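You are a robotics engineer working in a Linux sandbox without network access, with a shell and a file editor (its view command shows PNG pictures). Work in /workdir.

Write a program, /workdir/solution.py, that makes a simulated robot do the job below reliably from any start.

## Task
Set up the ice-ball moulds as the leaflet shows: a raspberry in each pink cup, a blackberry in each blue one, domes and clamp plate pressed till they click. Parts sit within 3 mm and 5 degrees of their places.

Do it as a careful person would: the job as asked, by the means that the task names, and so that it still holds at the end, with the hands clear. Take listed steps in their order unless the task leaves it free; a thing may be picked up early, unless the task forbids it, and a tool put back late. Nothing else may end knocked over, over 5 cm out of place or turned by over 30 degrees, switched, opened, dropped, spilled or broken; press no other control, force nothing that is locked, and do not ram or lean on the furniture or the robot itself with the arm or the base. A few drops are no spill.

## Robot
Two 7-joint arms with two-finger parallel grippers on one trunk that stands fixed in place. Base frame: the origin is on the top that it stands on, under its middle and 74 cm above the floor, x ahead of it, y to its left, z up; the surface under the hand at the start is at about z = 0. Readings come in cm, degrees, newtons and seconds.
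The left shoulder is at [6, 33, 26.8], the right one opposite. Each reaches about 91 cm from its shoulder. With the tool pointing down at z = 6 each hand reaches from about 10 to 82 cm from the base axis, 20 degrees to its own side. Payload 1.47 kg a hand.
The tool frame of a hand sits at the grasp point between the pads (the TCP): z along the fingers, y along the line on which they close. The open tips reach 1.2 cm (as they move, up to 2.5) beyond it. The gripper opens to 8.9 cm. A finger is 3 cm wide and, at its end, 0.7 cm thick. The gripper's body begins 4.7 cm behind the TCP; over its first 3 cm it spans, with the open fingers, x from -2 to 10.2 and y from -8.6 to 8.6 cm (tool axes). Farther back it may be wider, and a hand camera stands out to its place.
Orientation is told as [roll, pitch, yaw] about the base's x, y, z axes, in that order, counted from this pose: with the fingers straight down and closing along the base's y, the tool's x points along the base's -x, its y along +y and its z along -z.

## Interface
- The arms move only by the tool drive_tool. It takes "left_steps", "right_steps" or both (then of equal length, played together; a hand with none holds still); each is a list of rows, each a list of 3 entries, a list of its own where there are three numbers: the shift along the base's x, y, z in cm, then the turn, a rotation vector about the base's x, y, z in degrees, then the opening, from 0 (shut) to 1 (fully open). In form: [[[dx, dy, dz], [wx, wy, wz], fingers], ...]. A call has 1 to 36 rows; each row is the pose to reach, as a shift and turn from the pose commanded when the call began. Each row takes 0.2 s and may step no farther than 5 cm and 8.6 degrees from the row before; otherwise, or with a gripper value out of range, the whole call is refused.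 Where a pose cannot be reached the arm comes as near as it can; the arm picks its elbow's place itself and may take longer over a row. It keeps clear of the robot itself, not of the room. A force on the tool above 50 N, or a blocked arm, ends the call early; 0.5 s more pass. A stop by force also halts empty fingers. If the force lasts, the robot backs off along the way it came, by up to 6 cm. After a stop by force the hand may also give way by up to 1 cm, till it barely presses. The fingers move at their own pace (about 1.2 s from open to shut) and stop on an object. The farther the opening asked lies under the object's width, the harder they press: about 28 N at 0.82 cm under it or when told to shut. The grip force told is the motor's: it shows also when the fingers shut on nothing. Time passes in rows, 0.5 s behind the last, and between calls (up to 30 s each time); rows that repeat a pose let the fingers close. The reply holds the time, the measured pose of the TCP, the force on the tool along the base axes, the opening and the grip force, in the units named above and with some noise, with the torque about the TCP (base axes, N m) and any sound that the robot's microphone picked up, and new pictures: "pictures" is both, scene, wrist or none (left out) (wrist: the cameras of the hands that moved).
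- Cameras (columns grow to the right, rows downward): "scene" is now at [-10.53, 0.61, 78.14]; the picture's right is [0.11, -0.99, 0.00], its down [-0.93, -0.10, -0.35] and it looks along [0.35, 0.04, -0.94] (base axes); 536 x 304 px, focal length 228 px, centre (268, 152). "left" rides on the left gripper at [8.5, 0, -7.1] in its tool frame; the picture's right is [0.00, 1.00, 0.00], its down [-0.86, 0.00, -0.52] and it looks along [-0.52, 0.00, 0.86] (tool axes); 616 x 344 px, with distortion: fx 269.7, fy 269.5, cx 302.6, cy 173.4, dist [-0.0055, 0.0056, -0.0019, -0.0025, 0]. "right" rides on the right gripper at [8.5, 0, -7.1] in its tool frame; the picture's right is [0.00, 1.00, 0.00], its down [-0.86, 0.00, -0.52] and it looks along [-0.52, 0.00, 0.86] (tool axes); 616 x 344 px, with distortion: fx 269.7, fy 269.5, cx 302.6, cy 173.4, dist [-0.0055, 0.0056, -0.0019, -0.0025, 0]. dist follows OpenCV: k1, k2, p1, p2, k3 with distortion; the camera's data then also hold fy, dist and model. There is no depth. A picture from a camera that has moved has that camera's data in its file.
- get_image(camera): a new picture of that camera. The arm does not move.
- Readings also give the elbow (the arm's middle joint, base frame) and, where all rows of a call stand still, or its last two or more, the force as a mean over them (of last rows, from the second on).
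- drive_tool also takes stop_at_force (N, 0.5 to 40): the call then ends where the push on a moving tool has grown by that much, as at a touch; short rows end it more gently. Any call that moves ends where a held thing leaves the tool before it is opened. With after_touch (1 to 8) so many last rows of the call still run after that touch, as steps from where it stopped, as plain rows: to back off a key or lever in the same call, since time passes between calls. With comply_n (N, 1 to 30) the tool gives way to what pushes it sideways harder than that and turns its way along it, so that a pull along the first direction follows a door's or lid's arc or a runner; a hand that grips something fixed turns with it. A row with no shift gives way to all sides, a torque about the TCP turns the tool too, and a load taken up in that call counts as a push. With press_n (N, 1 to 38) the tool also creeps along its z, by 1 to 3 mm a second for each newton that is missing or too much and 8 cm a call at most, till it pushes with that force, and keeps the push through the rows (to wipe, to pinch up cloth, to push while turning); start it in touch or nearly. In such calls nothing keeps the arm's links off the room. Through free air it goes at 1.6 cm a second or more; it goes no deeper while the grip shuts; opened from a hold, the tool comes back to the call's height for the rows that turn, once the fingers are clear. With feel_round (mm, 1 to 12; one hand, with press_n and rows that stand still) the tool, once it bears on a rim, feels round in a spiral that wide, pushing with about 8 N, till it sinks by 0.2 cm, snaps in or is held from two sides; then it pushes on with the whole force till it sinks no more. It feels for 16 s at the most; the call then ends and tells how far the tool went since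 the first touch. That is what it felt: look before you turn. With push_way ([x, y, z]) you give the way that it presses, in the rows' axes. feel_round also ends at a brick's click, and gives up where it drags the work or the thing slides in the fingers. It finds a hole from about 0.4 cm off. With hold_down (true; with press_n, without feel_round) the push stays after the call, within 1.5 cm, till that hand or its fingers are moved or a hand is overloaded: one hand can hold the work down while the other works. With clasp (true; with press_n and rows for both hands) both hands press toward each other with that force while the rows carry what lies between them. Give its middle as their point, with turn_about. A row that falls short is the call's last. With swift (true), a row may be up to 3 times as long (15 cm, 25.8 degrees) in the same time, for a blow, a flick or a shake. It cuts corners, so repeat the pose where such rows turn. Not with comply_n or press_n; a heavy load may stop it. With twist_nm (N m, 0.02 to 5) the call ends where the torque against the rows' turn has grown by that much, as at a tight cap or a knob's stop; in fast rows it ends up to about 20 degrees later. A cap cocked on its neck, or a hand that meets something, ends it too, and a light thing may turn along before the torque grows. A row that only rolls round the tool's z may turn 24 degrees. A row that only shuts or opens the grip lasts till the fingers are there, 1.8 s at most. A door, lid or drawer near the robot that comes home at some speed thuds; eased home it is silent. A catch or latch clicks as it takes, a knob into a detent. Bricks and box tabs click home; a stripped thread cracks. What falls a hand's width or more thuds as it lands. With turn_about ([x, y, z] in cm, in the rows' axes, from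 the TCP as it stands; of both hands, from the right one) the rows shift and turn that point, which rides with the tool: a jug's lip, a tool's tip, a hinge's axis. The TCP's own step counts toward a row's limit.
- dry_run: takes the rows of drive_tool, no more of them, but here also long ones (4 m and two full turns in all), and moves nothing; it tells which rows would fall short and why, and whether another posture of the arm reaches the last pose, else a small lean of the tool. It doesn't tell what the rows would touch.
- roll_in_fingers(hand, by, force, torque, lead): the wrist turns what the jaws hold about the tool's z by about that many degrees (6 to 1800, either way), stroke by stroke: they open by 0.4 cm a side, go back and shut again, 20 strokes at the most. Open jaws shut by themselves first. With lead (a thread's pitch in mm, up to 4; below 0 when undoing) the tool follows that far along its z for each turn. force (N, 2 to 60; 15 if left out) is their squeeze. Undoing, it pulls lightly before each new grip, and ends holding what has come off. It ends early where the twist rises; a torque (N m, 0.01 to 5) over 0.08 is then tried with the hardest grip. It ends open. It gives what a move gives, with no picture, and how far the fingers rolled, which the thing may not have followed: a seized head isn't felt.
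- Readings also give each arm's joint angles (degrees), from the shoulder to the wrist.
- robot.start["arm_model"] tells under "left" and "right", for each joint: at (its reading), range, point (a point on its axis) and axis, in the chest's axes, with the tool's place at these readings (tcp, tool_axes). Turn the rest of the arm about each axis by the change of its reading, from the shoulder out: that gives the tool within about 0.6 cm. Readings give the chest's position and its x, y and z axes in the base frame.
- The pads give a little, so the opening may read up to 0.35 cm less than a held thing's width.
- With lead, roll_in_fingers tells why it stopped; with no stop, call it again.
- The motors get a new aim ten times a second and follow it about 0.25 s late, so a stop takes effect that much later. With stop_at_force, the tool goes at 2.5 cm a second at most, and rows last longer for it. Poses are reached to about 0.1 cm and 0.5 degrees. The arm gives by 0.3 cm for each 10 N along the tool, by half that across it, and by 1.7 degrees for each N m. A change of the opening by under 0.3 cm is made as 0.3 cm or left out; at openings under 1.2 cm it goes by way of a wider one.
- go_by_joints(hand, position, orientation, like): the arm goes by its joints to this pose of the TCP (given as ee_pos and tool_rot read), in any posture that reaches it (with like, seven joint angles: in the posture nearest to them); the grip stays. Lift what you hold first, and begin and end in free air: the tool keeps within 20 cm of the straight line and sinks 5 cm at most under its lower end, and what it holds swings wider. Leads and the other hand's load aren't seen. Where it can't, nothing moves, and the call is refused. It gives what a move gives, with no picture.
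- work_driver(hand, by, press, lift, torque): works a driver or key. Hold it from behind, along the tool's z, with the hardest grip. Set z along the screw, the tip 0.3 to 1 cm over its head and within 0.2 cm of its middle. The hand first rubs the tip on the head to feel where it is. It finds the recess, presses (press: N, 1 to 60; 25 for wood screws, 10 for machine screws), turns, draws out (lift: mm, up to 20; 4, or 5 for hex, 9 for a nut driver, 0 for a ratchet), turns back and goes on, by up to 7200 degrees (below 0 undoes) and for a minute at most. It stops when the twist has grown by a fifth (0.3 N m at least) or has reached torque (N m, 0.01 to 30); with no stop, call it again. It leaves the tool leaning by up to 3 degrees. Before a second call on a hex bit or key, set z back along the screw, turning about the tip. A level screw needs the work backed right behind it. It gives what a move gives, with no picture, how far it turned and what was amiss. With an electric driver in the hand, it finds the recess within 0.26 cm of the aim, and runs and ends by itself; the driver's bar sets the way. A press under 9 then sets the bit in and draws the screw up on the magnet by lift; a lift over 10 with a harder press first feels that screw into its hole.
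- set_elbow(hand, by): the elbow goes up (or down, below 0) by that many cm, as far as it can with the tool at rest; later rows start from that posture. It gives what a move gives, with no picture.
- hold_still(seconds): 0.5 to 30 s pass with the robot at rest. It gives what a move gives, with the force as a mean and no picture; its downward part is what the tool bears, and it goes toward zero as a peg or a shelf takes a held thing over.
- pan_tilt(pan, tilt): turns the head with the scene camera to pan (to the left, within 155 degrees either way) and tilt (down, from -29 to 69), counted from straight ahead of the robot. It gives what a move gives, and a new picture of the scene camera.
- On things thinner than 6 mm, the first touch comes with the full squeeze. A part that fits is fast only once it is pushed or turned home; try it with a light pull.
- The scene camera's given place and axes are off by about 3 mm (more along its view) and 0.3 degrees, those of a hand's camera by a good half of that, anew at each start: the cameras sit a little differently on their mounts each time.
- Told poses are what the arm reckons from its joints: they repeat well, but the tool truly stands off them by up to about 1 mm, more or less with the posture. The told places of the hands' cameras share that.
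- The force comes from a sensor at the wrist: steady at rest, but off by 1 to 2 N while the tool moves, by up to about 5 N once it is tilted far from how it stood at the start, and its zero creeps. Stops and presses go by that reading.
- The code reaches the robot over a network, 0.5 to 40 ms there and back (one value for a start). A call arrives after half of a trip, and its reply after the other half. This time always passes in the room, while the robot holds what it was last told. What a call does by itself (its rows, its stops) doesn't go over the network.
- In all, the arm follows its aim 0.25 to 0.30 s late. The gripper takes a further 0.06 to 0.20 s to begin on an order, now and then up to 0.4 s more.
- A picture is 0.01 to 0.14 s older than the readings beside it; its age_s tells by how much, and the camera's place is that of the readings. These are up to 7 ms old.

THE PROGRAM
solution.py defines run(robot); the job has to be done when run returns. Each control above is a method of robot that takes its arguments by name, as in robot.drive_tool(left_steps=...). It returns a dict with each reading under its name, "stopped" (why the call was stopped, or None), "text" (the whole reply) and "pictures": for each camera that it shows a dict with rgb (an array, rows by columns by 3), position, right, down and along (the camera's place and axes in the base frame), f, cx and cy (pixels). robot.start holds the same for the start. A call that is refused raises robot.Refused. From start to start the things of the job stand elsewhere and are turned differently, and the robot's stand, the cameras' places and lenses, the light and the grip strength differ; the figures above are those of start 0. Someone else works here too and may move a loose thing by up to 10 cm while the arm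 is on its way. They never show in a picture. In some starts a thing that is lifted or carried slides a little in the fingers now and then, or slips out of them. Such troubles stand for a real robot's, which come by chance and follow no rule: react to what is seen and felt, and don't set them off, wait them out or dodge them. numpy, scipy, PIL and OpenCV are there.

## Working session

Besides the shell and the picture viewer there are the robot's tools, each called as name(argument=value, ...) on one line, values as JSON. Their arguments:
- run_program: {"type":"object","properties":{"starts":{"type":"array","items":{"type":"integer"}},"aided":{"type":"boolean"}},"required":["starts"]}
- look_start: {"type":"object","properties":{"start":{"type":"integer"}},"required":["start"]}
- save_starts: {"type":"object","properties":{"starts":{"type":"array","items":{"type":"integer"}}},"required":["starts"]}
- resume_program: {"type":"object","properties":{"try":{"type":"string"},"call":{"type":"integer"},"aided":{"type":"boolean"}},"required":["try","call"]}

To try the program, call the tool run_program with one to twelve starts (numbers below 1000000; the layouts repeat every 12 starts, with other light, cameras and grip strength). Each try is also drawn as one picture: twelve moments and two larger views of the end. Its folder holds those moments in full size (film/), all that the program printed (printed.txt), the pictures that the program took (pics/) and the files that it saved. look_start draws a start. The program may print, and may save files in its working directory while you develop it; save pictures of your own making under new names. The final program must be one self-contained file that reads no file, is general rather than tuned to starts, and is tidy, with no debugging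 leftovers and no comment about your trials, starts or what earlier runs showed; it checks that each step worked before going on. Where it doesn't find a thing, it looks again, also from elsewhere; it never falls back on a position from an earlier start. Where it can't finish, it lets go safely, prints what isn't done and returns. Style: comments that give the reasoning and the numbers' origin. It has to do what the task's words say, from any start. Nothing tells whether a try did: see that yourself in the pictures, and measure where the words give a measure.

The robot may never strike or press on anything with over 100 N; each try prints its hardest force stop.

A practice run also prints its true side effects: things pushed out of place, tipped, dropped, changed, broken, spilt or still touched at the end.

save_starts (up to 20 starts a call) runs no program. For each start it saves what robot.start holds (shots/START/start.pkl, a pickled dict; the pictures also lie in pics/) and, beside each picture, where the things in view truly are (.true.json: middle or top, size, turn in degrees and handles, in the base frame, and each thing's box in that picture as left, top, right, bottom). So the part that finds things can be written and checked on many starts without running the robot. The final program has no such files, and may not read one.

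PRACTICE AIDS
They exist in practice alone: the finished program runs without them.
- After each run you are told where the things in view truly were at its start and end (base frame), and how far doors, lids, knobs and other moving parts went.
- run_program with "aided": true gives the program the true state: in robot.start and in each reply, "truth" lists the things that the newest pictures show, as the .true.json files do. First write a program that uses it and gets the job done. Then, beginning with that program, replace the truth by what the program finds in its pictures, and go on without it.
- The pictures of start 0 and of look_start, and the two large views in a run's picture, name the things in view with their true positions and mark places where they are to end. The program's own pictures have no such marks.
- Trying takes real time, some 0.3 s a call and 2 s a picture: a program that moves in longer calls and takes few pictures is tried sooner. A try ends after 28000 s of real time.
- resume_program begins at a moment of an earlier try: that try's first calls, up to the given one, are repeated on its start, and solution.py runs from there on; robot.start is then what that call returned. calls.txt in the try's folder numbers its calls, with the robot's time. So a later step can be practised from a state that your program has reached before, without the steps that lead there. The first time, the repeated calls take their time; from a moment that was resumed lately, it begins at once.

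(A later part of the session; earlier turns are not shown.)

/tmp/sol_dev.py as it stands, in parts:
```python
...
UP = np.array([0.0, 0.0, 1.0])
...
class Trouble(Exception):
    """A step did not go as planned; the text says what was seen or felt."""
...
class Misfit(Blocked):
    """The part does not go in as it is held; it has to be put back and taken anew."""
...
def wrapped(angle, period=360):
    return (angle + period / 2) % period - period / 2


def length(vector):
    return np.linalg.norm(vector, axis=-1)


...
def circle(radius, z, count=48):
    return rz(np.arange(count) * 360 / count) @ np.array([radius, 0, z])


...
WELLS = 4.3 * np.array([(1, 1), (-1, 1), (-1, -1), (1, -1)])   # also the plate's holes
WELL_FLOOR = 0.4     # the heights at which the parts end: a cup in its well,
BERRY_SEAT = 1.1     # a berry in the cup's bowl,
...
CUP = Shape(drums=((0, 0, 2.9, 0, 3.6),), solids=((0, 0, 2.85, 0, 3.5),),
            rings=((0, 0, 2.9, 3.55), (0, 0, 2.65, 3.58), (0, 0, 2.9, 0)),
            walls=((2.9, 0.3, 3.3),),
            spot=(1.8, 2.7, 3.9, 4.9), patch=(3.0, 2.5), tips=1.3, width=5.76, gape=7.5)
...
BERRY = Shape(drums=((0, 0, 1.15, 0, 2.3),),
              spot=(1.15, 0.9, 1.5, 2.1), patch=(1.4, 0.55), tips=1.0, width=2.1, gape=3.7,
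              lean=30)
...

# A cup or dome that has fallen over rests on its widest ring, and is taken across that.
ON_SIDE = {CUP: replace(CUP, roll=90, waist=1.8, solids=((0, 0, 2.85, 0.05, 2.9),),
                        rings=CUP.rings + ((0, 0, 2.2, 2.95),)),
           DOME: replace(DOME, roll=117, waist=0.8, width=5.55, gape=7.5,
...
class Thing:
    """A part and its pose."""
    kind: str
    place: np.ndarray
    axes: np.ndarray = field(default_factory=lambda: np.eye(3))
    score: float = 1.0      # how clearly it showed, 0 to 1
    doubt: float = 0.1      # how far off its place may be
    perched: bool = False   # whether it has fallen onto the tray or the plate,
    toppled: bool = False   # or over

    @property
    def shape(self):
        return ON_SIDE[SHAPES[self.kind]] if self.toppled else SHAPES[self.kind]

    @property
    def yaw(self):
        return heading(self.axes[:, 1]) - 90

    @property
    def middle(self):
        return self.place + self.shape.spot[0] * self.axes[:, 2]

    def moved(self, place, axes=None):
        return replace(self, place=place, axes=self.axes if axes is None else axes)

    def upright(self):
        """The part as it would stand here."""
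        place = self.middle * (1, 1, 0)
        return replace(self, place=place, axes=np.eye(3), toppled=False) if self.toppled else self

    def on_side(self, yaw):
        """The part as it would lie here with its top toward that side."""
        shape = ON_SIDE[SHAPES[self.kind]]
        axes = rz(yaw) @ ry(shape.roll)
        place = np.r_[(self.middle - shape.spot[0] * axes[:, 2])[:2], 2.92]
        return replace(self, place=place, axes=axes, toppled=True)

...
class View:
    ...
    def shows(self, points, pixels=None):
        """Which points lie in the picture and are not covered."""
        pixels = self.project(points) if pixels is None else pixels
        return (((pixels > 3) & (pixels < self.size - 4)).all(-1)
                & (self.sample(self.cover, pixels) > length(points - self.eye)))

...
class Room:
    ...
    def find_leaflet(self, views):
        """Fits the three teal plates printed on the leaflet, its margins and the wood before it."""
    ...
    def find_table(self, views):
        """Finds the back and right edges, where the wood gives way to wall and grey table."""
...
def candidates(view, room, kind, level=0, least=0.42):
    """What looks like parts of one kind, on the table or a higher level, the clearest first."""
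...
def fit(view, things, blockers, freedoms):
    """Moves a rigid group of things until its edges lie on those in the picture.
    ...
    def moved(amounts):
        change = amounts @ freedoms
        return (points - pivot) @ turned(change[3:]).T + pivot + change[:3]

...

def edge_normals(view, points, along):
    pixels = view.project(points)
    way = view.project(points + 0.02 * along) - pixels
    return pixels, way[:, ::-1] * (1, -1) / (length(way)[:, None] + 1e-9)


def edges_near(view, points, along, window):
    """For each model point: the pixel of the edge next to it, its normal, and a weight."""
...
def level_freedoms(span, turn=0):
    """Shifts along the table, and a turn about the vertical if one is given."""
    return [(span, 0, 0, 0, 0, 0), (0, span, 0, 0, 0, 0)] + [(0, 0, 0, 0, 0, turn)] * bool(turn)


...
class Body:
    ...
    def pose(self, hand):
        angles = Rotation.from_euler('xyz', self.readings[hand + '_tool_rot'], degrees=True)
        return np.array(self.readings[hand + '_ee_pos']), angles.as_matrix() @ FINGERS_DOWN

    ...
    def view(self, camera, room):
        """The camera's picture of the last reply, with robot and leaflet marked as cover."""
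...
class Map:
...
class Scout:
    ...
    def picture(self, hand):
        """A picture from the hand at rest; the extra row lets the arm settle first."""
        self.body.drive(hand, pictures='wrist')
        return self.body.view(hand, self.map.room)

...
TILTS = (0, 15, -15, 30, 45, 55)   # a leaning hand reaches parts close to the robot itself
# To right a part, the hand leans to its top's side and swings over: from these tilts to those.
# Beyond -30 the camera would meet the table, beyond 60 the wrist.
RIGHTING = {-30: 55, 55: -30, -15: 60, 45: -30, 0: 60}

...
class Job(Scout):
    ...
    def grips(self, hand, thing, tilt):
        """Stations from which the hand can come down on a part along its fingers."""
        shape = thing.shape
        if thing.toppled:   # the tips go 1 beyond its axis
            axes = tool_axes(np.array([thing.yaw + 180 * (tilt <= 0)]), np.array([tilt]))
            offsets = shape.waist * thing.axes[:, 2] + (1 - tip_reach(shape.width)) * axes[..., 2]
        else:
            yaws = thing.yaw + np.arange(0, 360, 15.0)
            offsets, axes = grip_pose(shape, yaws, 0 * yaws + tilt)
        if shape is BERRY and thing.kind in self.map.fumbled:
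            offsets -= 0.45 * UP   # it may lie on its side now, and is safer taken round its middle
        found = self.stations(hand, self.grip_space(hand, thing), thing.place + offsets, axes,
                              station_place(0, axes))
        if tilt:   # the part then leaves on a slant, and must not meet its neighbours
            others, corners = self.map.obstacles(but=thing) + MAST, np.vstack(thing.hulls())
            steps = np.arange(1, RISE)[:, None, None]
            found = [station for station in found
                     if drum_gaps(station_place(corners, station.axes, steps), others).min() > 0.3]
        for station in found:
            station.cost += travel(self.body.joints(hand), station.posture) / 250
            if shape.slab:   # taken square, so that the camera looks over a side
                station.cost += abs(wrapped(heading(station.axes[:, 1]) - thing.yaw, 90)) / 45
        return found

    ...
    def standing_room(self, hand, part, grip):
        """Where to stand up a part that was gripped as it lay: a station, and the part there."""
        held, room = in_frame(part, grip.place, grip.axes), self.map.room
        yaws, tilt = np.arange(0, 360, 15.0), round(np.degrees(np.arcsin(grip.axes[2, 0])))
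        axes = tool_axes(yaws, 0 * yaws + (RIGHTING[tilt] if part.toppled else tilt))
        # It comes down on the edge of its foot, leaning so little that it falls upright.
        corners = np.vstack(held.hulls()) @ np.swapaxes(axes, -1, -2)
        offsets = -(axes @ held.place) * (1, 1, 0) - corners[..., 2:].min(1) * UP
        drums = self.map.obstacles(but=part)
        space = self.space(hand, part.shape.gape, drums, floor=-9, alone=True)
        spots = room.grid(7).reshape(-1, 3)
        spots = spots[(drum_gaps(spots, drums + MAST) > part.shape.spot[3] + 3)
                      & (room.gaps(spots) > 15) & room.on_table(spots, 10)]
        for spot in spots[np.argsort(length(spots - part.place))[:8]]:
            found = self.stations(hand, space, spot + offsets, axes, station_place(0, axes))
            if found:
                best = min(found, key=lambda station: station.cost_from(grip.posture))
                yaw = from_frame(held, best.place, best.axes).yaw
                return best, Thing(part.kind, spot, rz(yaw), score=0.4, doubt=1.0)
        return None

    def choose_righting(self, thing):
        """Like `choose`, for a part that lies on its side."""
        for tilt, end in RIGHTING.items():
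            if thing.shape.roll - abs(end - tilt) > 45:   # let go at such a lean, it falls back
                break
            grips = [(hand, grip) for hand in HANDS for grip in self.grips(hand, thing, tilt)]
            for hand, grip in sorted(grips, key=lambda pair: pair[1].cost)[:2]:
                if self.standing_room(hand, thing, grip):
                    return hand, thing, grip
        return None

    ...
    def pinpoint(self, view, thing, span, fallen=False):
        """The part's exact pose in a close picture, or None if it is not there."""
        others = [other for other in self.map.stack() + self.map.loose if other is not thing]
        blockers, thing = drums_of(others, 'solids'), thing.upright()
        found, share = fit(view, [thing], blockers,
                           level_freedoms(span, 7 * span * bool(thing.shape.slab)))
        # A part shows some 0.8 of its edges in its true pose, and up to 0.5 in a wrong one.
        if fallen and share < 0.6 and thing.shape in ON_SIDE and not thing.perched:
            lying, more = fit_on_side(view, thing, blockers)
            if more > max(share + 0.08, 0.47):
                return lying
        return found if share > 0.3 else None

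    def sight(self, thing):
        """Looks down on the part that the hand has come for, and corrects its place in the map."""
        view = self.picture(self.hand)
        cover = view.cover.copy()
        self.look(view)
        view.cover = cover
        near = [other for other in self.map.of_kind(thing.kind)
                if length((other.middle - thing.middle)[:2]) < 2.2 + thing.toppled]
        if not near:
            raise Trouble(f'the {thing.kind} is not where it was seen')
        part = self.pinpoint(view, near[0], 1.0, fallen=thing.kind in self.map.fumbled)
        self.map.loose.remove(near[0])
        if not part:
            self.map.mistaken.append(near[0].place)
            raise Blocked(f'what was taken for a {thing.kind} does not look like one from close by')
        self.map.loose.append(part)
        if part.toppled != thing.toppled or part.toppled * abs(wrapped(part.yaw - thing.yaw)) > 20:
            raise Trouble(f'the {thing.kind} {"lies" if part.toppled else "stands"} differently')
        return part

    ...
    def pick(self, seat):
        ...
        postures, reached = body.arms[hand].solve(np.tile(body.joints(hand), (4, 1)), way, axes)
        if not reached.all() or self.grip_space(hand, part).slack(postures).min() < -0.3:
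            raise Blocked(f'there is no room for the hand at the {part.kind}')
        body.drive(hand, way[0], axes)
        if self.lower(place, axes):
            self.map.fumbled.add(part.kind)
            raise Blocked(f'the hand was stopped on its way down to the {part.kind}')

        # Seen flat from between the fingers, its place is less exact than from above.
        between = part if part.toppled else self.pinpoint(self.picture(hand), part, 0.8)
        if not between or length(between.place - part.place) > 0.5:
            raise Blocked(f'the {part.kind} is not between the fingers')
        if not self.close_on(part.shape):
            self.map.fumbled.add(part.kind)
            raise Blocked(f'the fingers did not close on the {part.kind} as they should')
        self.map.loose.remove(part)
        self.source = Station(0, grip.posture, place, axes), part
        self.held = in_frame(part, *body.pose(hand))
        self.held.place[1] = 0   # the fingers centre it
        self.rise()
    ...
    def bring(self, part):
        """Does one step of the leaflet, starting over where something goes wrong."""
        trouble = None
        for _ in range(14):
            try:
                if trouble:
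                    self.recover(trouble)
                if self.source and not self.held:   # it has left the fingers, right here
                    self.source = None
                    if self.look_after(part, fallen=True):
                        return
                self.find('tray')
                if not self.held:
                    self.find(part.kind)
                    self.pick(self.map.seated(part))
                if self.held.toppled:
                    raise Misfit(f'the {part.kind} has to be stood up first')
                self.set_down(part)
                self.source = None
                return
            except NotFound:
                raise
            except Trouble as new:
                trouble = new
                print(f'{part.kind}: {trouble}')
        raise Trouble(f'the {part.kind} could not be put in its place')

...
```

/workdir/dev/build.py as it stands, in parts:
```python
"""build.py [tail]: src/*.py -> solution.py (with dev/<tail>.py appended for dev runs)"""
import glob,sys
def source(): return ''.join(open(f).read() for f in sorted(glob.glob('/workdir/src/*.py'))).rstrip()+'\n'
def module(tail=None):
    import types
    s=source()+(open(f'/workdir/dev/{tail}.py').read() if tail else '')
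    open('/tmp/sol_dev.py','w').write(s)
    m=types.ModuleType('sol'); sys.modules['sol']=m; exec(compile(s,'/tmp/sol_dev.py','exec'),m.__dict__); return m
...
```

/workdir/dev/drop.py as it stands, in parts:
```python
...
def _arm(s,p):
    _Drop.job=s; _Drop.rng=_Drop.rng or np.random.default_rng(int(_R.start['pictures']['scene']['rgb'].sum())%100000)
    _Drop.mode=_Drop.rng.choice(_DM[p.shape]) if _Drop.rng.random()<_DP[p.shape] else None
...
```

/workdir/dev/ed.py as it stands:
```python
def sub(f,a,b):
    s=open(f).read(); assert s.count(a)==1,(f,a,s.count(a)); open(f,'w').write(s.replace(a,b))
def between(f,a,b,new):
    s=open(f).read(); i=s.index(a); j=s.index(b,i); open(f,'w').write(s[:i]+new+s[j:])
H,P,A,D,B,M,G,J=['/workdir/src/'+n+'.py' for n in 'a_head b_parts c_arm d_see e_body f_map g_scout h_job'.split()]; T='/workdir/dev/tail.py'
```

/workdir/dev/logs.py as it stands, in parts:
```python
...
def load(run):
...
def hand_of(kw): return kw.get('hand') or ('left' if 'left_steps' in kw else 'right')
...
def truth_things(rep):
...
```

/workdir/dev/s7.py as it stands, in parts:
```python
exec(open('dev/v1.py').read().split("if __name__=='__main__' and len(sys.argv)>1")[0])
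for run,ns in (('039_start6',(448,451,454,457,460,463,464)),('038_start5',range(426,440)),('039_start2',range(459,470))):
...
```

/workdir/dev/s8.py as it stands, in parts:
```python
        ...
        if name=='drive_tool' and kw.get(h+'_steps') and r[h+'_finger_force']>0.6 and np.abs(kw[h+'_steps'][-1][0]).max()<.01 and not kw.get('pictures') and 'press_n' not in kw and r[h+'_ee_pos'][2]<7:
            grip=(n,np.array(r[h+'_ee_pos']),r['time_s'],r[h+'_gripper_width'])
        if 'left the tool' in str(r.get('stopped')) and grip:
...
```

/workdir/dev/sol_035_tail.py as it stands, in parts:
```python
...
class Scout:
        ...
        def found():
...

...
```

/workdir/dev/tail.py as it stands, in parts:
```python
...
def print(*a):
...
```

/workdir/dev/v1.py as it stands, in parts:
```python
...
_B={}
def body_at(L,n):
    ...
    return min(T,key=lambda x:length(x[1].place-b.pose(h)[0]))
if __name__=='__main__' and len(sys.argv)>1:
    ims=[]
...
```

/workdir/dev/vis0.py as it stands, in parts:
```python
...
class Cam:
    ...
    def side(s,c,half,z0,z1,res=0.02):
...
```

run_program(starts=[1,3,6,8,10], aided=true)

```text
start 1: the program ran to its end; ended at 883 s after 507 calls; force stops 0; side effects: none; picture: runs/040_start1/film.png
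truly, at the start (base frame, cm): white mould tray middle [34.5, -10.1, 3.5], turned 141.0 degrees; pink mould cup middle [20.8, 6.4, 1.8], turned 28.0 degrees; large raspberry middle [5.4, 16.9, 1.6], turned -68.0 degrees; pink mould cup middle [15.1, -25.6, 1.8], turned 107.0 degrees; large raspberry middle [7.3, 12.0, 1.6], turned -18.0 degrees; blue mould cup middle [-3.4, -18.0, 1.8], turned -45.0 degrees; blue mould cup middle [12.2, -4.8, 1.8], turned 19.0 degrees; large blackberry middle [10.3, 18.8, 1.6], turned 82.0 degrees; frosted dome middle [34.4, -33.3, 2.3], turned 81.0 degrees; frosted dome middle [44.6, -30.2, 2.3], turned -57.0 degrees; frosted dome middle [48.1, -18.4, 2.3], turned -84.0 degrees; frosted dome middle [40.4, -50.3, 2.3], turned -4.0 degrees; teal clamp plate middle [58.2, -43.8, 1.7], turned 14.0 degrees; leaflet middle [50.2, 6.0, 13.3], turned -48.0 degrees
truly, at the end (base frame, cm): white mould tray middle [34.6, -10.1, 3.5], turned 141.0 degrees; pink mould cup middle [40.7, -9.5, 2.2], turned -26.0 degrees; pink mould cup middle [28.6, -10.7, 2.2], turned 143.0 degrees; large raspberry middle [40.7, -9.5, 2.3], turned 125.0 degrees; blue mould cup middle [34.0, -4.0, 2.2], turned -59.0 degrees; blue mould cup middle [35.3, -16.3, 2.2], turned -15.0 degrees; frosted dome middle [28.6, -10.7, 5.6], turned -168.0 degrees; frosted dome middle [34.0, -4.0, 5.6], turned -3.0 degrees; frosted dome middle [40.7, -9.5, 5.6], turned -123.0 degrees; frosted dome middle [33.1, -12.2, 4.6], turned -168.0 degrees; teal clamp plate middle [58.2, -43.8, 1.7], turned 14.0 degrees
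#38 DROP late blue cup [24.1 -3.4 13.2]
#48 the blue cup is not between the fingers
#111 the blue cup is not between the fingers
#119 the blue cup is not between the fingers
#127 the blue cup is not between the fingers
#213 DROP late blackberry [25.1  4.  13.4]
#234 the right arm was stopped on its way: stopped (right hand): the held thing 
#292 no hand has room to bring a blackberry to its place
#378 DROP transit dome [ 35.6 -17.8  14.8]
#433 the dome is not where it was seen
#444 no hand has room to bring a dome to its place
#504 dome, clamp plate.
#507 END t=883 cpu 94

start 3: the program ran to its end; ended at 862 s after 474 calls; force stops 0; side effects: none; picture: runs/040_start3/film.png
truly, at the start (base frame, cm): white mould tray middle [35.2, -18.2, 3.5], turned -47.0 degrees; pink mould cup middle [18.0, -10.7, 1.8], turned 40.0 degrees; large raspberry middle [5.8, 13.6, 1.6], turned -12.0 degrees; pink mould cup middle [10.6, -5.1, 1.8], turned -141.0 degrees; large raspberry middle [10.8, 12.5, 1.6], turned 38.0 degrees; blue mould cup middle [15.9, -26.4, 1.8], turned 48.0 degrees; large blackberry middle [11.9, 17.6, 1.6], turned 88.0 degrees; blue mould cup middle [23.3, 3.1, 1.8], turned -129.0 degrees; large blackberry middle [6.9, 18.7, 1.6], turned 138.0 degrees; frosted dome middle [64.4, -30.9, 2.3], turned 125.0 degrees; frosted dome middle [28.4, -32.3, 2.3], turned -53.0 degrees; frosted dome middle [48.0, -31.6, 2.3], turned 158.0 degrees; frosted dome middle [60.8, -49.3, 2.3], turned -49.0 degrees; teal clamp plate middle [45.5, -62.9, 1.7], turned -90.0 degrees; leaflet middle [60.9, -1.7, 13.3], turned -52.0 degrees
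truly, at the end (base frame, cm): white mould tray middle [35.2, -18.1, 3.5], turned -48.0 degrees; pink mould cup middle [41.4, -18.4, 2.2], turned 98.0 degrees; large raspberry middle [29.2, -18.0, 2.3], turned -11.0 degrees; pink mould cup middle [29.1, -18.0, 2.2], turned 97.0 degrees; large raspberry middle [41.4, -18.4, 2.3], turned -56.0 degrees; blue mould cup middle [35.0, -24.2, 2.2], turned -59.0 degrees; blue mould cup middle [35.5, -12.0, 2.2], turned -56.0 degrees; frosted dome middle [35.5, -12.0, 5.6], turned 138.0 degrees; frosted dome middle [29.1, -18.0, 5.6], turned -88.0 degrees; frosted dome middle [41.4, -18.4, 5.6], turned -171.0 degrees; frosted dome middle [35.0, -24.2, 5.6], turned -11.0 degrees; teal clamp plate middle [35.2, -18.1, 7.7], turned -48.0 degrees
#127 the raspberry is not in the fingers
#262 DROP transit dome [ 47.8 -31.6  14.7]
#296 DROP transit dome [ 59.7 -41.9  15.4]
#303 the dome lies differently
#310 the dome has to be stood up first
#375 what was taken for a dome does not look like one from close by
#387 DROP transit dome [ 53.4 -37.8  15.9]
#394 the dome lies differently
#402 the dome has to be stood up first
#447 DROP station clamp plate [ 35.1 -18.1  12.5]
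#474 END t=862 cpu 75

start 6: the program ran to its end; ended at 757 s after 432 calls; force stops 0; side effects: none; picture: runs/040_start6/film.png
truly, at the start (base frame, cm): white mould tray middle [35.3, 14.4, 3.5], turned -39.0 degrees; pink mould cup middle [24.0, 31.7, 1.8], turned 105.0 degrees; large raspberry middle [53.6, 55.0, 1.6], turned -155.0 degrees; pink mould cup middle [54.3, 32.0, 1.8], turned -63.0 degrees; large raspberry middle [48.9, 52.7, 1.6], turned -105.0 degrees; blue mould cup middle [47.4, 25.3, 1.8], turned 67.0 degrees; large blackberry middle [51.1, 48.0, 1.6], turned -55.0 degrees; blue mould cup middle [31.7, 38.6, 1.8], turned -74.0 degrees; large blackberry middle [55.8, 50.3, 1.6], turned -5.0 degrees; frosted dome middle [14.5, -4.8, 2.3], turned 53.0 degrees; frosted dome middle [12.6, 22.4, 2.3], turned 156.0 degrees; frosted dome middle [1.5, 13.8, 2.3], turned -21.0 degrees; frosted dome middle [21.6, 2.4, 2.3], turned 110.0 degrees; teal clamp plate middle [5.4, -13.7, 1.7], turned -54.0 degrees; leaflet middle [60.9, 4.8, 13.3], turned -124.0 degrees; square berry dish middle [52.4, 51.5, 0.5], turned -155.0 degrees
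truly, at the end (base frame, cm): white mould tray middle [35.3, 14.4, 3.5], turned -39.0 degrees; pink mould cup middle [34.7, 20.6, 2.2], turned 155.0 degrees; large raspberry middle [34.8, 20.6, 2.3], turned -175.0 degrees; pink mould cup middle [36.1, 8.4, 2.2], turned -146.0 degrees; large raspberry middle [36.2, 8.4, 2.3], turned 80.0 degrees; blue mould cup middle [41.5, 15.1, 2.2], turned 89.0 degrees; large blackberry middle [41.5, 15.1, 2.3], turned -110.0 degrees; blue mould cup middle [29.3, 13.7, 2.2], turned 38.0 degrees; large blackberry middle [29.3, 13.7, 2.3], turned 125.0 degrees; frosted dome middle [41.5, 15.1, 5.6], turned 105.0 degrees; frosted dome middle [10.2, 6.3, 1.9], turned 168.0 degrees; frosted dome middle [34.7, 20.6, 5.6], turned -60.0 degrees; frosted dome middle [36.1, 8.4, 5.6], turned 146.0 degrees; teal clamp plate middle [5.4, -13.7, 1.7], turned -54.0 degrees
#61 DROP tip pink cup [29.5 26.5 14. ]
#113 there is no room for the hand at the raspberry
#157 there is no room for the hand at the blackberry
#160 there is no room for the hand at the blackberry
#347 DROP transit dome [12.2 11.9 15. ]
#369 the dome lies differently
#376 no hand has room to bring a dome to its place
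#379 the dome lies differently
#386 no hand has room to bring a dome to its place
#389 the dome lies differently
#396 no hand has room to bring a dome to its place
#399 the dome lies differently
#406 no hand has room to bring a dome to its place
#409 the dome lies differently
#416 no hand has room to bring a dome to its place
#419 the dome lies differently
#426 no hand has room to bring a dome to its place
#429 the dome lies differently
#429 dome, clamp plate.
#432 END t=757 cpu 81

start 8: the program ran to its end; ended at 815 s after 449 calls; force stops 0; side effects: none; picture: runs/040_start8/film.png
truly, at the start (base frame, cm): white mould tray middle [37.2, 15.3, 3.5], turned -49.0 degrees; pink mould cup middle [31.1, 54.4, 1.8], turned 160.0 degrees; large raspberry middle [55.2, 49.6, 1.6], turned -135.0 degrees; pink mould cup middle [28.9, 33.7, 1.8], turned 108.0 degrees; large raspberry middle [51.5, 45.9, 1.6], turned -85.0 degrees; blue mould cup middle [62.0, 36.4, 1.8], turned -100.0 degrees; large blackberry middle [55.2, 42.2, 1.6], turned -35.0 degrees; blue mould cup middle [43.7, 34.7, 1.8], turned 10.0 degrees; large blackberry middle [58.9, 45.9, 1.6], turned 15.0 degrees; frosted dome middle [17.5, 5.8, 2.3], turned -114.0 degrees; frosted dome middle [11.2, 15.4, 2.3], turned 59.0 degrees; frosted dome middle [25.5, -3.6, 2.3], turned -30.0 degrees; frosted dome middle [23.3, 26.2, 2.3], turned 146.0 degrees; teal clamp plate middle [10.3, -15.0, 1.7], turned -79.0 degrees; leaflet middle [54.5, 0.4, 13.3], turned -132.0 degrees; square berry dish middle [55.2, 45.9, 0.5], turned -135.0 degrees
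truly, at the end (base frame, cm): white mould tray middle [37.2, 15.3, 3.5], turned -49.0 degrees; pink mould cup middle [36.8, 9.3, 2.2], turned 33.0 degrees; pink mould cup middle [37.7, 21.5, 2.2], turned -166.0 degrees; large raspberry middle [37.7, 21.1, 2.2], turned -141.0 degrees; blue mould cup middle [31.2, 15.9, 2.2], turned 136.0 degrees; blue mould cup middle [43.3, 14.9, 2.2], turned 7.0 degrees; large blackberry middle [43.3, 14.9, 2.3], turned -29.0 degrees; frosted dome middle [36.8, 9.3, 5.6], turned -118.0 degrees; frosted dome middle [43.3, 14.9, 5.6], turned 25.0 degrees; frosted dome middle [31.2, 15.9, 5.6], turned -10.0 degrees; frosted dome middle [37.7, 21.5, 5.6], turned 158.0 degrees; teal clamp plate middle [37.2, 15.3, 7.7], turned 41.0 degrees
#228 DROP transit dome [25.6 -3.6 14.8]
#236 the dome lies differently
#243 no hand has room to bring a dome to its place
#246 the dome lies differently
#249 what was taken for a dome does not look like one from close by
#267 the dome met something above its place
#325 the dome is not where it was seen
#328 the dome lies differently
#339 the dome has to be stood up first
#379 the dome is not between the fingers
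#419 DROP hover clamp plate [37.2 15.2 12.1]
#449 END t=815 cpu 76

start 10: the program ran to its end; ended at 2540 s after 1162 calls; force stops 0; side effects: none; picture: runs/040_start10/film.png
truly, at the start (base frame, cm): white mould tray middle [32.2, -14.8, 3.5], turned 88.0 degrees; pink mould cup middle [29.0, 1.0, 1.8], turned 139.0 degrees; large raspberry middle [23.5, 27.3, 1.6], turned -89.0 degrees; pink mould cup middle [17.6, 4.9, 1.8], turned -122.0 degrees; large raspberry middle [23.6, 22.1, 1.6], turned -39.0 degrees; blue mould cup middle [43.1, 17.0, 1.8], turned -92.0 degrees; large blackberry middle [28.8, 22.3, 1.6], turned 11.0 degrees; blue mould cup middle [13.0, 16.0, 1.8], turned -164.0 degrees; large blackberry middle [28.7, 27.5, 1.6], turned 61.0 degrees; frosted dome middle [15.7, -21.4, 2.3], turned 19.0 degrees; frosted dome middle [44.4, -31.6, 2.3], turned 3.0 degrees; frosted dome middle [26.2, -29.7, 2.3], turned -59.0 degrees; leaflet middle [62.6, -18.8, 13.3], turned -101.0 degrees; square berry dish middle [26.2, 24.8, 0.5], turned -89.0 degrees
truly, at the end (base frame, cm): white mould tray middle [32.4, -14.8, 3.5], turned 89.0 degrees; pink mould cup middle [36.6, -19.2, 2.2], turned 153.0 degrees; large raspberry middle [36.6, -19.1, 2.3], turned 141.0 degrees; pink mould cup middle [28.3, -10.4, 2.2], turned 72.0 degrees; large raspberry middle [28.3, -10.4, 2.3], turned 49.0 degrees; blue mould cup middle [36.8, -10.7, 2.2], turned 34.0 degrees; large blackberry middle [28.4, -19.0, 5.0], turned 139.0 degrees; blue mould cup middle [28.1, -18.9, 2.2], turned 122.0 degrees; large blackberry middle [36.7, -10.9, 2.2], turned 174.0 degrees; frosted dome middle [36.8, -10.7, 5.6], turned -11.0 degrees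; frosted dome middle [43.6, -59.2, 2.3], turned 96.0 degrees; frosted dome middle [28.3, -10.4, 5.6], turned 164.0 degrees; frosted dome middle [36.6, -19.2, 5.6], turned -45.0 degrees; teal clamp plate middle [25.9, -56.5, 1.7], turned 74.0 degrees
#54 the left arm was stopped on its way: stopped (left hand): the held thing le
#106 DROP tip blue cup [16.7  6.6 16. ]
#284 the blackberry does not go down into its place
#332 the blackberry does not go down into its place
#381 the blackberry does not go down into its place
#427 the blackberry does not go down into its place
#476 the blackberry does not go down into its place
#517 the blackberry is not in the fingers
#535 DROP transit dome [ 40.2 -23.7  14.8]
#542 the dome lies differently
#549 the dome has to be stood up first
#571 the dome is not between the fingers
#579 the dome is not between the fingers
#628 the dome is not where it was seen
#679 the dome does not go down into its place
#713 the dome does not go down into its place
#747 the dome does not go down into its place
#772 the dome met something above its place
#806 the dome does not go down into its place
#840 the dome does not go down into its place
#875 the dome does not go down into its place
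#916 the dome does not go down into its place
#958 the dome does not go down into its place
#1001 the dome does not go down into its place
#1038 the dome does not go down into its place
#1077 the dome does not go down into its place
#1114 the dome does not go down into its place
#1151 the dome does not go down into its place
#1151 dome, clamp plate.
#1162 END t=2540 cpu 168
```

```bash
cd /workdir; sed -n '/#9[0-9] t=\|#10[0-9] t=/,/#29[0-9] /p' runs/040_start10/detail.txt | grep -v "fit tray\|inhand" | cut -c1-170 | head -90
```

```text
#96 t=182 === blue cup [ 4.3 -4.3  0.4]
  #96 choose left [12.5 15.8  0. ] score 0.89 cost 2.6 tilt -15 [ 71. -33.  -0. 162.  -1.  66.  -3.] err [-0.47 -0.16  0.  ]
     #99 fit blue cup 0.75 s12 d[ 0.02 -0.06  0.  ] err [-0.03  0.02  0.  ]
     #102 fit blue cup 0.52 s21 d[-0.   -0.01  0.  ] err [-0.04  0.01  0.  ]
     #103 closed ask 4.86 5.8 23.9 True
   #106 drive  [16.71, 6.61, 15.98] F [-0.1, 0.0, -0.5] w 5.8 left hand out of reach, approached as far as the arm can=row 10 (row 10: joint 2, 4 at its end (1 is at the 
#106 !! DROP tip blue cup [16.7  6.6 16. ]
   #107 drive  [19.31, 0.68, 17.19] F [0.2, -0.1, 0.0] w 7.45 heard=thud
#108 !! blue cup: dropped on purpose
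     #110 seated blue cup False shown 0.66 colour 0.00
  #110 choose left [ 20.2 -12.1   0. ] score 0.94 cost 2.2 tilt 0 [ 73.   8.   0. 125.  -0.  47.  73.] 
     #114 fit blue cup 0.56 s13 d[ 0.   -0.01  0.  ] 
     #114 on side 0.43 yaw 7 
     #117 fit blue cup 0.46 s20 d[-0.05 -0.    0.  ] 
     #118 closed ask 4.86 5.77 23.1 True
   #126 drive  [27.86, -18.95, 3.79] F [0.2, -0.2, 1.0] w 5.77 stopped=stopped in row 16 (left hand): touch; the 
     #126 gentle blue cup True over 0.01
     #130 seated blue cup True shown 1.00 colour 1.00
#130 t=246 === raspberry [4.3 4.3 1.1]
  #130 choose left [23.5 27.3  0.4] score 0.67 cost 3.6 tilt 30 [ 60.   4.   4. 142. 157. -60. -25.] err [ 0.02  0.01 -0.05]
     #136 fit raspberry 1.00 s11 d[0.02 0.03 0.  ] err [ 0.01  0.07 -0.05]
     #139 fit raspberry 0.66 s18 d[-0.01  0.06  0.  ] err [-0.    0.13 -0.05]
     #152 closed ask 2.01 2.03 1.2 True
     #164 gentle raspberry False over -0.43
     #169 seated raspberry True shown 1.00 colour 1.00
#169 t=306 === blackberry [-4.3  4.3  1.1]
  #169 choose right [28.7 27.5  0.4] score 0.94 cost 0.8 tilt 30 [ 63.  16.   6. 126.  10.   8. -16.] err [ 0.01 -0.03 -0.05]
     #175 fit blackberry 1.00 s11 d[0.01 0.02 0.  ] err [-0.03 -0.01 -0.05]
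     #178 fit blackberry 0.74 s18 d[-0.05  0.05  0.  ] err [-0.08  0.03 -0.05]
     #191 closed ask 2.01 2.03 0.9 True
     #202 gentle blackberry False over -0.38
     #207 seated blackberry True shown 1.00 colour 0.58
#207 t=366 === raspberry [-4.3 -4.3  1.1]
  #207 choose right [23.6 22.2  0.4] score 0.85 cost 1.8 tilt 30 [ 68.   5.   5. 141.  10.   4. -12.] err [-0.    0.06 -0.05]
     #215 fit raspberry 1.00 s11 d[0.02 0.01 0.  ] err [ 0.01  0.07 -0.05]
     #218 fit raspberry 0.61 s18 d[0.01 0.09 0.  ] err [ 0.03  0.15 -0.05]
     #235 closed ask 1.91 1.97 1.4 True
     #244 gentle raspberry False over -0.37
     #249 seated raspberry True shown 1.00 colour 1.00
#249 t=427 === blackberry [ 4.3 -4.3  1.1]
  #249 choose right [28.8 22.3  0.4] score 0.87 cost 1.2 tilt 30 [127.  16. -55. 133.  -8.  11.  38.] err [-0.04 -0.03 -0.05]
     #253 fit blackberry 1.00 s11 d[0.02 0.01 0.  ] err [-0.02 -0.02 -0.05]
     #256 fit blackberry 0.71 s18 d[-0.04  0.04  0.  ] err [-0.05  0.01 -0.05]
     #266 closed ask 2.01 2.03 1.5 True
   #276 drive  [27.97, -18.61, 7.67] F [-0.5, -0.4, -0.4] w 2.09 stopped=stopped in row 4 (right hand): touch; the 
     #276 gentle blackberry True over 1.56
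   #280 drive  [27.91, -18.74, 7.45] F [-0.2, 0.0, -0.5] w 2.09 stopped=stopped in row 6 (right hand): touch; the 
     #280 gentle blackberry True over 1.34
   #284 drive  [27.97, -18.67, 7.01] F [-0.2, -0.2, -0.3] w 2.03 stopped=stopped in row 8 (right hand): touch; the 
     #284 gentle blackberry True over 0.90
#284 !! blackberry: the blackberry does not go down into its place
  #285 route 3
     #291 gentle blackberry False over -0.45
```

```bash
cd /workdir; python3 dev/logs.py 040_start10 pics 2 0.9 114 130 99 273; python3 - <<'EOF'
import pickle
L=pickle.load(open('/workdir/runs/040_start10/log.pkl','rb'))
for n in (110,114,117,130,207):
    print(n,[ (t['name'],t['centre'],t.get('tilt')) for t in L[n][2].get('truth',[]) if 'blue' in t['name']])
EOF
```

```text
110 []
114 []
117 []
130 [('blue mould cup', [36.6, -10.8, 2.2], 0), ('blue mould cup', [27.8, -18.9, 2.2], 180)]
207 [('blue mould cup', [36.6, -10.8, 2.2], 0), ('blue mould cup', [27.8, -18.9, 2.2], 180)]
```

View /workdir/view/a.png

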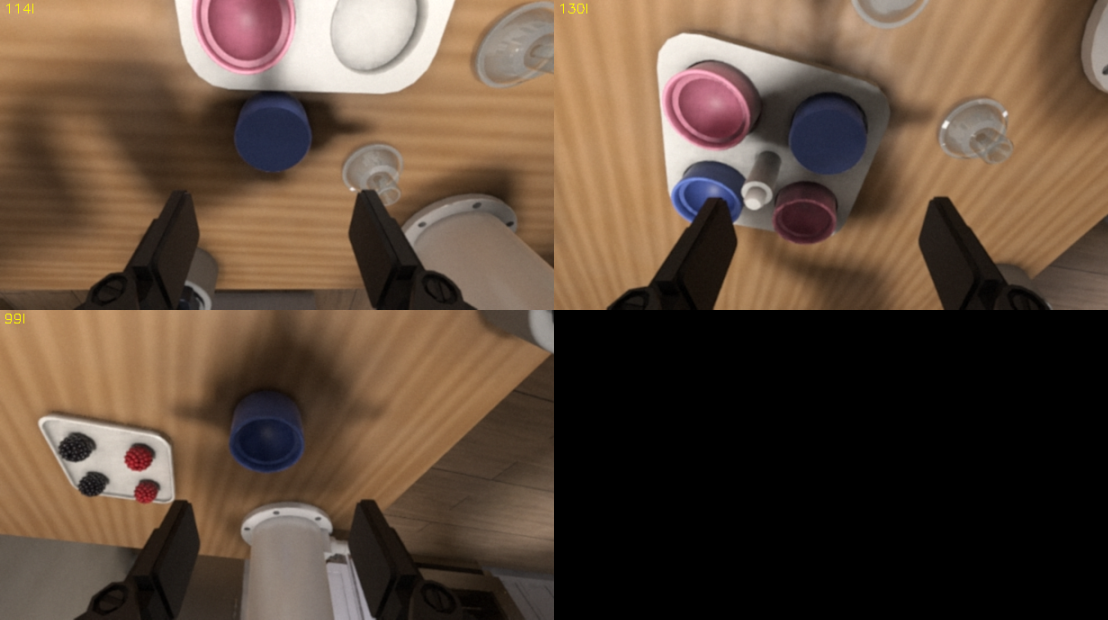

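```bash
cd /workdir; cat > dev/s9.py <<'EOF'
exec(open('dev/v1.py').read().split("if __name__=='__main__' and len(sys.argv)>1")[0])
import glob
def ring_share(v,t,r,z):
    ring=circle(r,0); P=t.place+ring+z*UP; s=v.shows(P)
    return edges_near(v,P[s],np.cross(UP,ring)[s]/r,1.5)[2].mean()
out=[]
for d in sorted(glob.glob('runs/037_*')+glob.glob('runs/040_*')+glob.glob('runs/039_*')):
    run=d[5:]; L=load(run); b=body_at(L,0); m=Map(); V=[b.view(c,m.room) for c in ('scene','left','right')]; m.room.find_leaflet(V); m.room.find_table(V)
    if not m.room.table: continue
    for n,(name,kw,r) in enumerate(L):
        if isinstance(r,str) or kw.get('pictures')!='wrist': continue
        h=hand_of(kw); w=r[h+'_gripper_width']
        if not abs(w-7.5)<.15 or not 10<r[h+'_ee_pos'][2]<16.5: continue
        b=body_at(L,n); P,A=b.pose(h); aim=P-A[:,2]*(P[2]-3)/A[2,2]; v=b.view(h,m.room)
        C=[x for k in('pink cup','blue cup') for x in candidates(v,m.room,k) if length((x.place-aim)[:2])<3]
        if not C: continue
        t,sh=fit(v,[C[0]],[],level_freedoms(1.0)); tr=[x for x,th in truth_things(r) if th.kind==t.kind and length((th.place-t.place)[:2])<3]
        out.append((round(float(ring_share(v,t,2.2,2.95)),2),round(float(ring_share(v,t,1.9,3.6)),2),round(float(sh),2),run,n,t.kind[:4],tr and (tr[0].get('tilt'),tr[0]['centre'][2])))
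    _B.clear()
out.sort(); print(len(out))
for o in out[:14]+out[len(out)//2:len(out)//2+1]: print(*o)
EOF
python3 dev/s9.py 2>&1 | cut -c1-200
```

```text
99
0.04 0.12 0.42 039_start2 98 pink (90, 2.9)
0.07 0.09 0.57 040_start10 114 blue []
0.16 0.09 0.38 039_start2 104 pink (90, 2.9)
0.33 0.36 0.44 040_start1 132 blue (23, 2.7)
0.41 0.53 0.5 039_start1 45 blue (19, 2.6)
0.44 0.38 0.4 040_start1 108 blue (23, 2.7)
0.5 0.46 0.34 040_start1 124 blue (23, 2.7)
0.53 0.48 0.44 037_start54 23 pink (0, 1.8)
0.66 0.37 0.54 039_start2 160 blue (0, 2.2)
0.66 0.58 0.63 037_start57 112 blue (0, 2.2)
0.69 0.34 0.81 037_start56 74 blue (0, 1.8)
0.74 0.25 0.89 037_start49 14 pink (0, 1.8)
0.74 0.47 0.61 039_start1 53 blue (19, 2.6)
0.75 0.47 0.89 040_start6 13 pink (0, 1.8)
0.92 0.56 0.81 037_start50 74 blue (0, 1.8)
```

```bash
cd /workdir; awk '/#38 !!/{f=1} /#14[0-9] /{f=0} f' runs/040_start1/detail.txt | grep -v "fit tray\|inhand" | grep "blue\|===" | cut -c1-150 | head -40
```

```text
#38 !! DROP late blue cup [24.1 -3.4 13.2]
#40 !! blue cup: dropped on purpose
     #42 seated blue cup False shown 1.00 colour 0.00
     #45 fit blue cup 0.55 s13 d[ 0.35 -0.17  0.  ] err [-0.58 -0.58 -0.9 ] TILT 23
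     #48 fit blue cup 0.51 s20 d[ 0.63 -0.23  0.  ] err [ 0.06 -0.81 -0.9 ] TILT 23
#48 !! blue cup: the blue cup is not between the fingers
     #55 fit blue cup 0.84 s12 d[-0.02  0.1   0.  ] err [ 0.1  -0.01  0.  ]
     #58 fit blue cup 0.52 s21 d[ 0.07 -0.14  0.  ] err [ 0.17 -0.15  0.  ]
     #69 gentle blue cup True over -0.04
     #73 seated blue cup True shown 1.00 colour 1.00
#73 t=143 === pink cup [-4.3 -4.3  0.4]
#101 t=194 === blue cup [ 4.3 -4.3  0.4]
     #108 fit blue cup 0.41 s12 d[0.29 0.79 0.  ] err [-0.28  0.21 -0.9 ] TILT 23
     #111 fit blue cup 0.30 s20 d[-0.01 -0.09  0.  ] 
#111 !! blue cup: the blue cup is not between the fingers
     #116 fit blue cup 0.48 s12 d[ 0.63 -0.01  0.  ] err [ 0.35  0.21 -0.9 ] TILT 23
     #119 fit blue cup 0.33 s20 d[-0.87  0.14  0.  ] err [-0.52  0.34 -0.9 ] TILT 23
#119 !! blue cup: the blue cup is not between the fingers
     #124 fit blue cup 0.38 s12 d[-0.39  0.23  0.  ] err [-0.04  0.44 -0.9 ] TILT 23
     #127 fit blue cup 0.27 s20 d[-0.1  -0.02  0.  ] 
#127 !! blue cup: the blue cup is not between the fingers
     #132 fit blue cup 0.31 s12 d[-0.18 -0.2   0.  ] err [-0.23  0.24 -0.9 ] TILT 23
     #135 fit blue cup 0.34 s20 d[-0.02 -0.04  0.  ] err [-0.25  0.2  -0.9 ] TILT 23
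```

```bash
cd /workdir; cat > /tmp/e.py <<'EOF'
exec(open('/workdir/dev/ed.py').read())
sub(P,'''    perched: bool = False   # whether it has fallen onto the tray or the plate,
    toppled: bool = False   # or over

''','''    perched: bool = False   # whether it has fallen onto the tray or the plate
    stance: str = UPRIGHT

    @property
    def toppled(self):
        return self.stance == LYING

''')
sub(P,'''# A cup or dome that has fallen over rests on its widest ring, and is taken across that.
''','''# A cup or dome that has fallen over rests on its widest ring, and is taken across that.
UPRIGHT, LYING, INVERTED = 'upright', 'on its side', 'upside down'
''')
sub(P,'''        place = self.middle * (1, 1, 0)
        return replace(self, place=place, axes=np.eye(3), toppled=False) if self.toppled else self
''','''        stood = self.moved(self.middle * (1, 1, 0), np.eye(3)) if self.toppled else self
        return replace(stood, stance=UPRIGHT)
''')
sub(P,'''axes=axes, toppled=True)''','''axes=axes, stance=LYING)''')
sub(P,'''WELL_FLOOR = 0.4     # the heights''','''LEDGE = (0, 0, 2.2, 2.95)   # the edge of a cup's bowl; the dome stands on the ledge round it
WELL_FLOOR = 0.4     # the heights''')
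sub(P,'''rings=CUP.rings + ((0, 0, 2.2, 2.95),)),''','''rings=CUP.rings + (LEDGE,)),''')
sub(D,'''def edge_normals(view, points, along):''','''def shows_bowl(view, cup):
    """An upright cup shows a third or more of its bowl's edge; on its flat foot there is none."""
    ring = circle(LEDGE[2], 0)
    points = cup.place + ring + LEDGE[3] * UP
    return edges_near(view, points, np.cross(UP, ring) / LEDGE[2], 1.5)[2].mean() > 0.2


def edge_normals(view, points, along):''')
sub(J,'''# To right a part, the hand leans to its top's side and swings over: from these tilts to those.
# Beyond -30 the camera would meet the table, beyond 60 the wrist.
''','''# To right a part, the hand leans to its top's side and swings over: from these tilts to those.
# Beyond -30 the camera would meet the table, beyond 60 the wrist.  An inverted cup takes two goes.
''')
sub(J,'''(RIGHTING[tilt] if part.toppled else tilt))''','''(tilt if part.stance == UPRIGHT else RIGHTING[tilt]))''')
sub(J,'''-(axes @ held.place) * (1, 1, 0)''','''-(axes @ held.middle) * (1, 1, 0)''')
sub(J,'''"""Like `choose`, for a part that lies on its side."""''','''"""Like `choose`, for a part that is not upright."""''')
sub(J,'''            if thing.toppled:
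                return self.choose_righting(thing)''','''            if thing.stance != UPRIGHT:
                return self.choose_righting(thing)''')
sub(J,'''                return lying
        return found if share > 0.3 else None''','''                return lying
        if fallen and thing.shape is CUP and not shows_bowl(view, found):
            found.stance = INVERTED
        return found if share > 0.3 else None''')
sub(J,'''        if part.toppled != thing.toppled or part.toppled * abs(wrapped(part.yaw - thing.yaw)) > 20:
            raise Trouble(f'the {thing.kind} {"lies" if part.toppled else "stands"} differently')
''','''        if part.stance != thing.stance or part.toppled * abs(wrapped(part.yaw - thing.yaw)) > 20:
            raise Trouble(f'the {thing.kind} is {part.stance} and needs another grip')
''')
sub(J,'''        # Seen flat from between the fingers, its place is less exact than from above.
        between = part if part.toppled else self.pinpoint(self.picture(hand), part, 0.8)
        if not between or length(between.place - part.place) > 0.5:
''','''        # Seen flat from between the fingers, its place is less exact than from above; still less
        # so if it has fallen and leans on something.
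        between = part if part.toppled else self.pinpoint(self.picture(hand), part, 0.8)
        play = 1.0 if part.kind in self.map.fumbled and part.shape is not BERRY else 0.5
        if not between or length(between.place - part.place) > play:
''')
sub(J,'''                if self.held.toppled:
                    raise Misfit(f'the {part.kind} has to be stood up first')''','''                if self.held.stance != UPRIGHT:
                    raise Misfit(f'the {part.kind} has to be turned first')''')
EOF
python3 /tmp/e.py; awk 'length>100{print FILENAME": "FNR}' src/*.py; grep -n "toppled" src/*.py | cut -c1-140; python3 dev/build.py tail drop
```

```text
src/b_parts.py:95:    def toppled(self):
src/b_parts.py:100:        return ON_SIDE[SHAPES[self.kind]] if self.toppled else SHAPES[self.kind]
src/b_parts.py:115:        stood = self.moved(self.middle * (1, 1, 0), np.eye(3)) if self.toppled else self
src/b_parts.py:126:        if self.toppled:   # one drum round it all
src/h_job.py:89:        if thing.toppled:   # the tips go 1 beyond its axis
src/h_job.py:250:                if length((other.middle - thing.middle)[:2]) < 2.2 + thing.toppled]
src/h_job.py:259:        if part.stance != thing.stance or part.toppled * abs(wrapped(part.yaw - thing.yaw)) > 20:
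src/h_job.py:292:        turn = rz(wrapped(part.yaw - thing.yaw, 90) * bool(part.shape.slab or part.toppled))
src/h_job.py:305:        between = part if part.toppled else self.pinpoint(self.picture(hand), part, 0.8)
2151 lines
```

run_program(starts=[10], aided=true)

```text
start 10: the program ran to its end; ended at 427 s after 216 calls; force stops 0; side effects: none; picture: runs/041_start10/film.png
truly, at the start (base frame, cm): white mould tray middle [32.2, -14.8, 3.5], turned 88.0 degrees; pink mould cup middle [29.0, 1.0, 1.8], turned 139.0 degrees; large raspberry middle [23.5, 27.3, 1.6], turned -89.0 degrees; pink mould cup middle [17.6, 4.9, 1.8], turned -122.0 degrees; large raspberry middle [23.6, 22.1, 1.6], turned -39.0 degrees; blue mould cup middle [43.1, 17.0, 1.8], turned -92.0 degrees; large blackberry middle [28.8, 22.3, 1.6], turned 11.0 degrees; blue mould cup middle [13.0, 16.0, 1.8], turned -164.0 degrees; large blackberry middle [28.7, 27.5, 1.6], turned 61.0 degrees; frosted dome middle [15.7, -21.4, 2.3], turned 19.0 degrees; frosted dome middle [44.4, -31.6, 2.3], turned 3.0 degrees; frosted dome middle [26.2, -29.7, 2.3], turned -59.0 degrees; leaflet middle [62.6, -18.8, 13.3], turned -101.0 degrees; square berry dish middle [26.2, 24.8, 0.5], turned -89.0 degrees
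truly, at the end (base frame, cm): white mould tray middle [32.2, -14.8, 3.5], turned 88.0 degrees; pink mould cup middle [36.4, -19.3, 2.2], turned 137.0 degrees; large raspberry middle [23.5, 27.3, 1.6], turned -89.0 degrees; pink mould cup middle [28.0, -10.6, 2.2], turned 132.0 degrees; large raspberry middle [23.6, 22.1, 1.6], turned -39.0 degrees; blue mould cup middle [36.7, -10.6, 2.2], turned -78.0 degrees; large blackberry middle [28.8, 22.3, 1.6], turned 11.0 degrees; blue mould cup middle [15.7, -3.1, 2.9], turned 104.0 degrees; large blackberry middle [28.7, 27.5, 1.6], turned 61.0 degrees; frosted dome middle [15.7, -21.4, 2.3], turned 19.0 degrees; frosted dome middle [44.4, -31.6, 2.3], turned 3.0 degrees; frosted dome middle [30.0, -41.5, 2.3], turned -103.0 degrees; frosted dome middle [26.2, -29.7, 2.3], turned -59.0 degrees; teal clamp plate middle [25.9, -56.5, 1.7], turned 74.0 degrees
#35 the pink cup is not between the fingers
#40 the pink cup is not where it was seen
#109 DROP tip blue cup [16.6  6.6 16. ]
#117 the blue cup is upside down and needs another grip
#125 the blue cup has to be turned first
#145 the blue cup is on its side and needs another grip
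#155 the blue cup has to be turned first
#168 the blue cup is upside down and needs another grip
#174 the blue cup is upright and needs another grip
#177 the blue cup is upside down and needs another grip
#180 the blue cup is upright and needs another grip
#183 the blue cup is upside down and needs another grip
#191 the blue cup has to be turned first
#204 the blue cup is on its side and needs another grip
#207 the blue cup is on its side and needs another grip
#214 no hand has room to bring a blue cup to its place
#214 blue cup, raspberry, blackberry, raspberry, blackberry, dome, dome, dome, d
#216 END t=427 cpu 52
```

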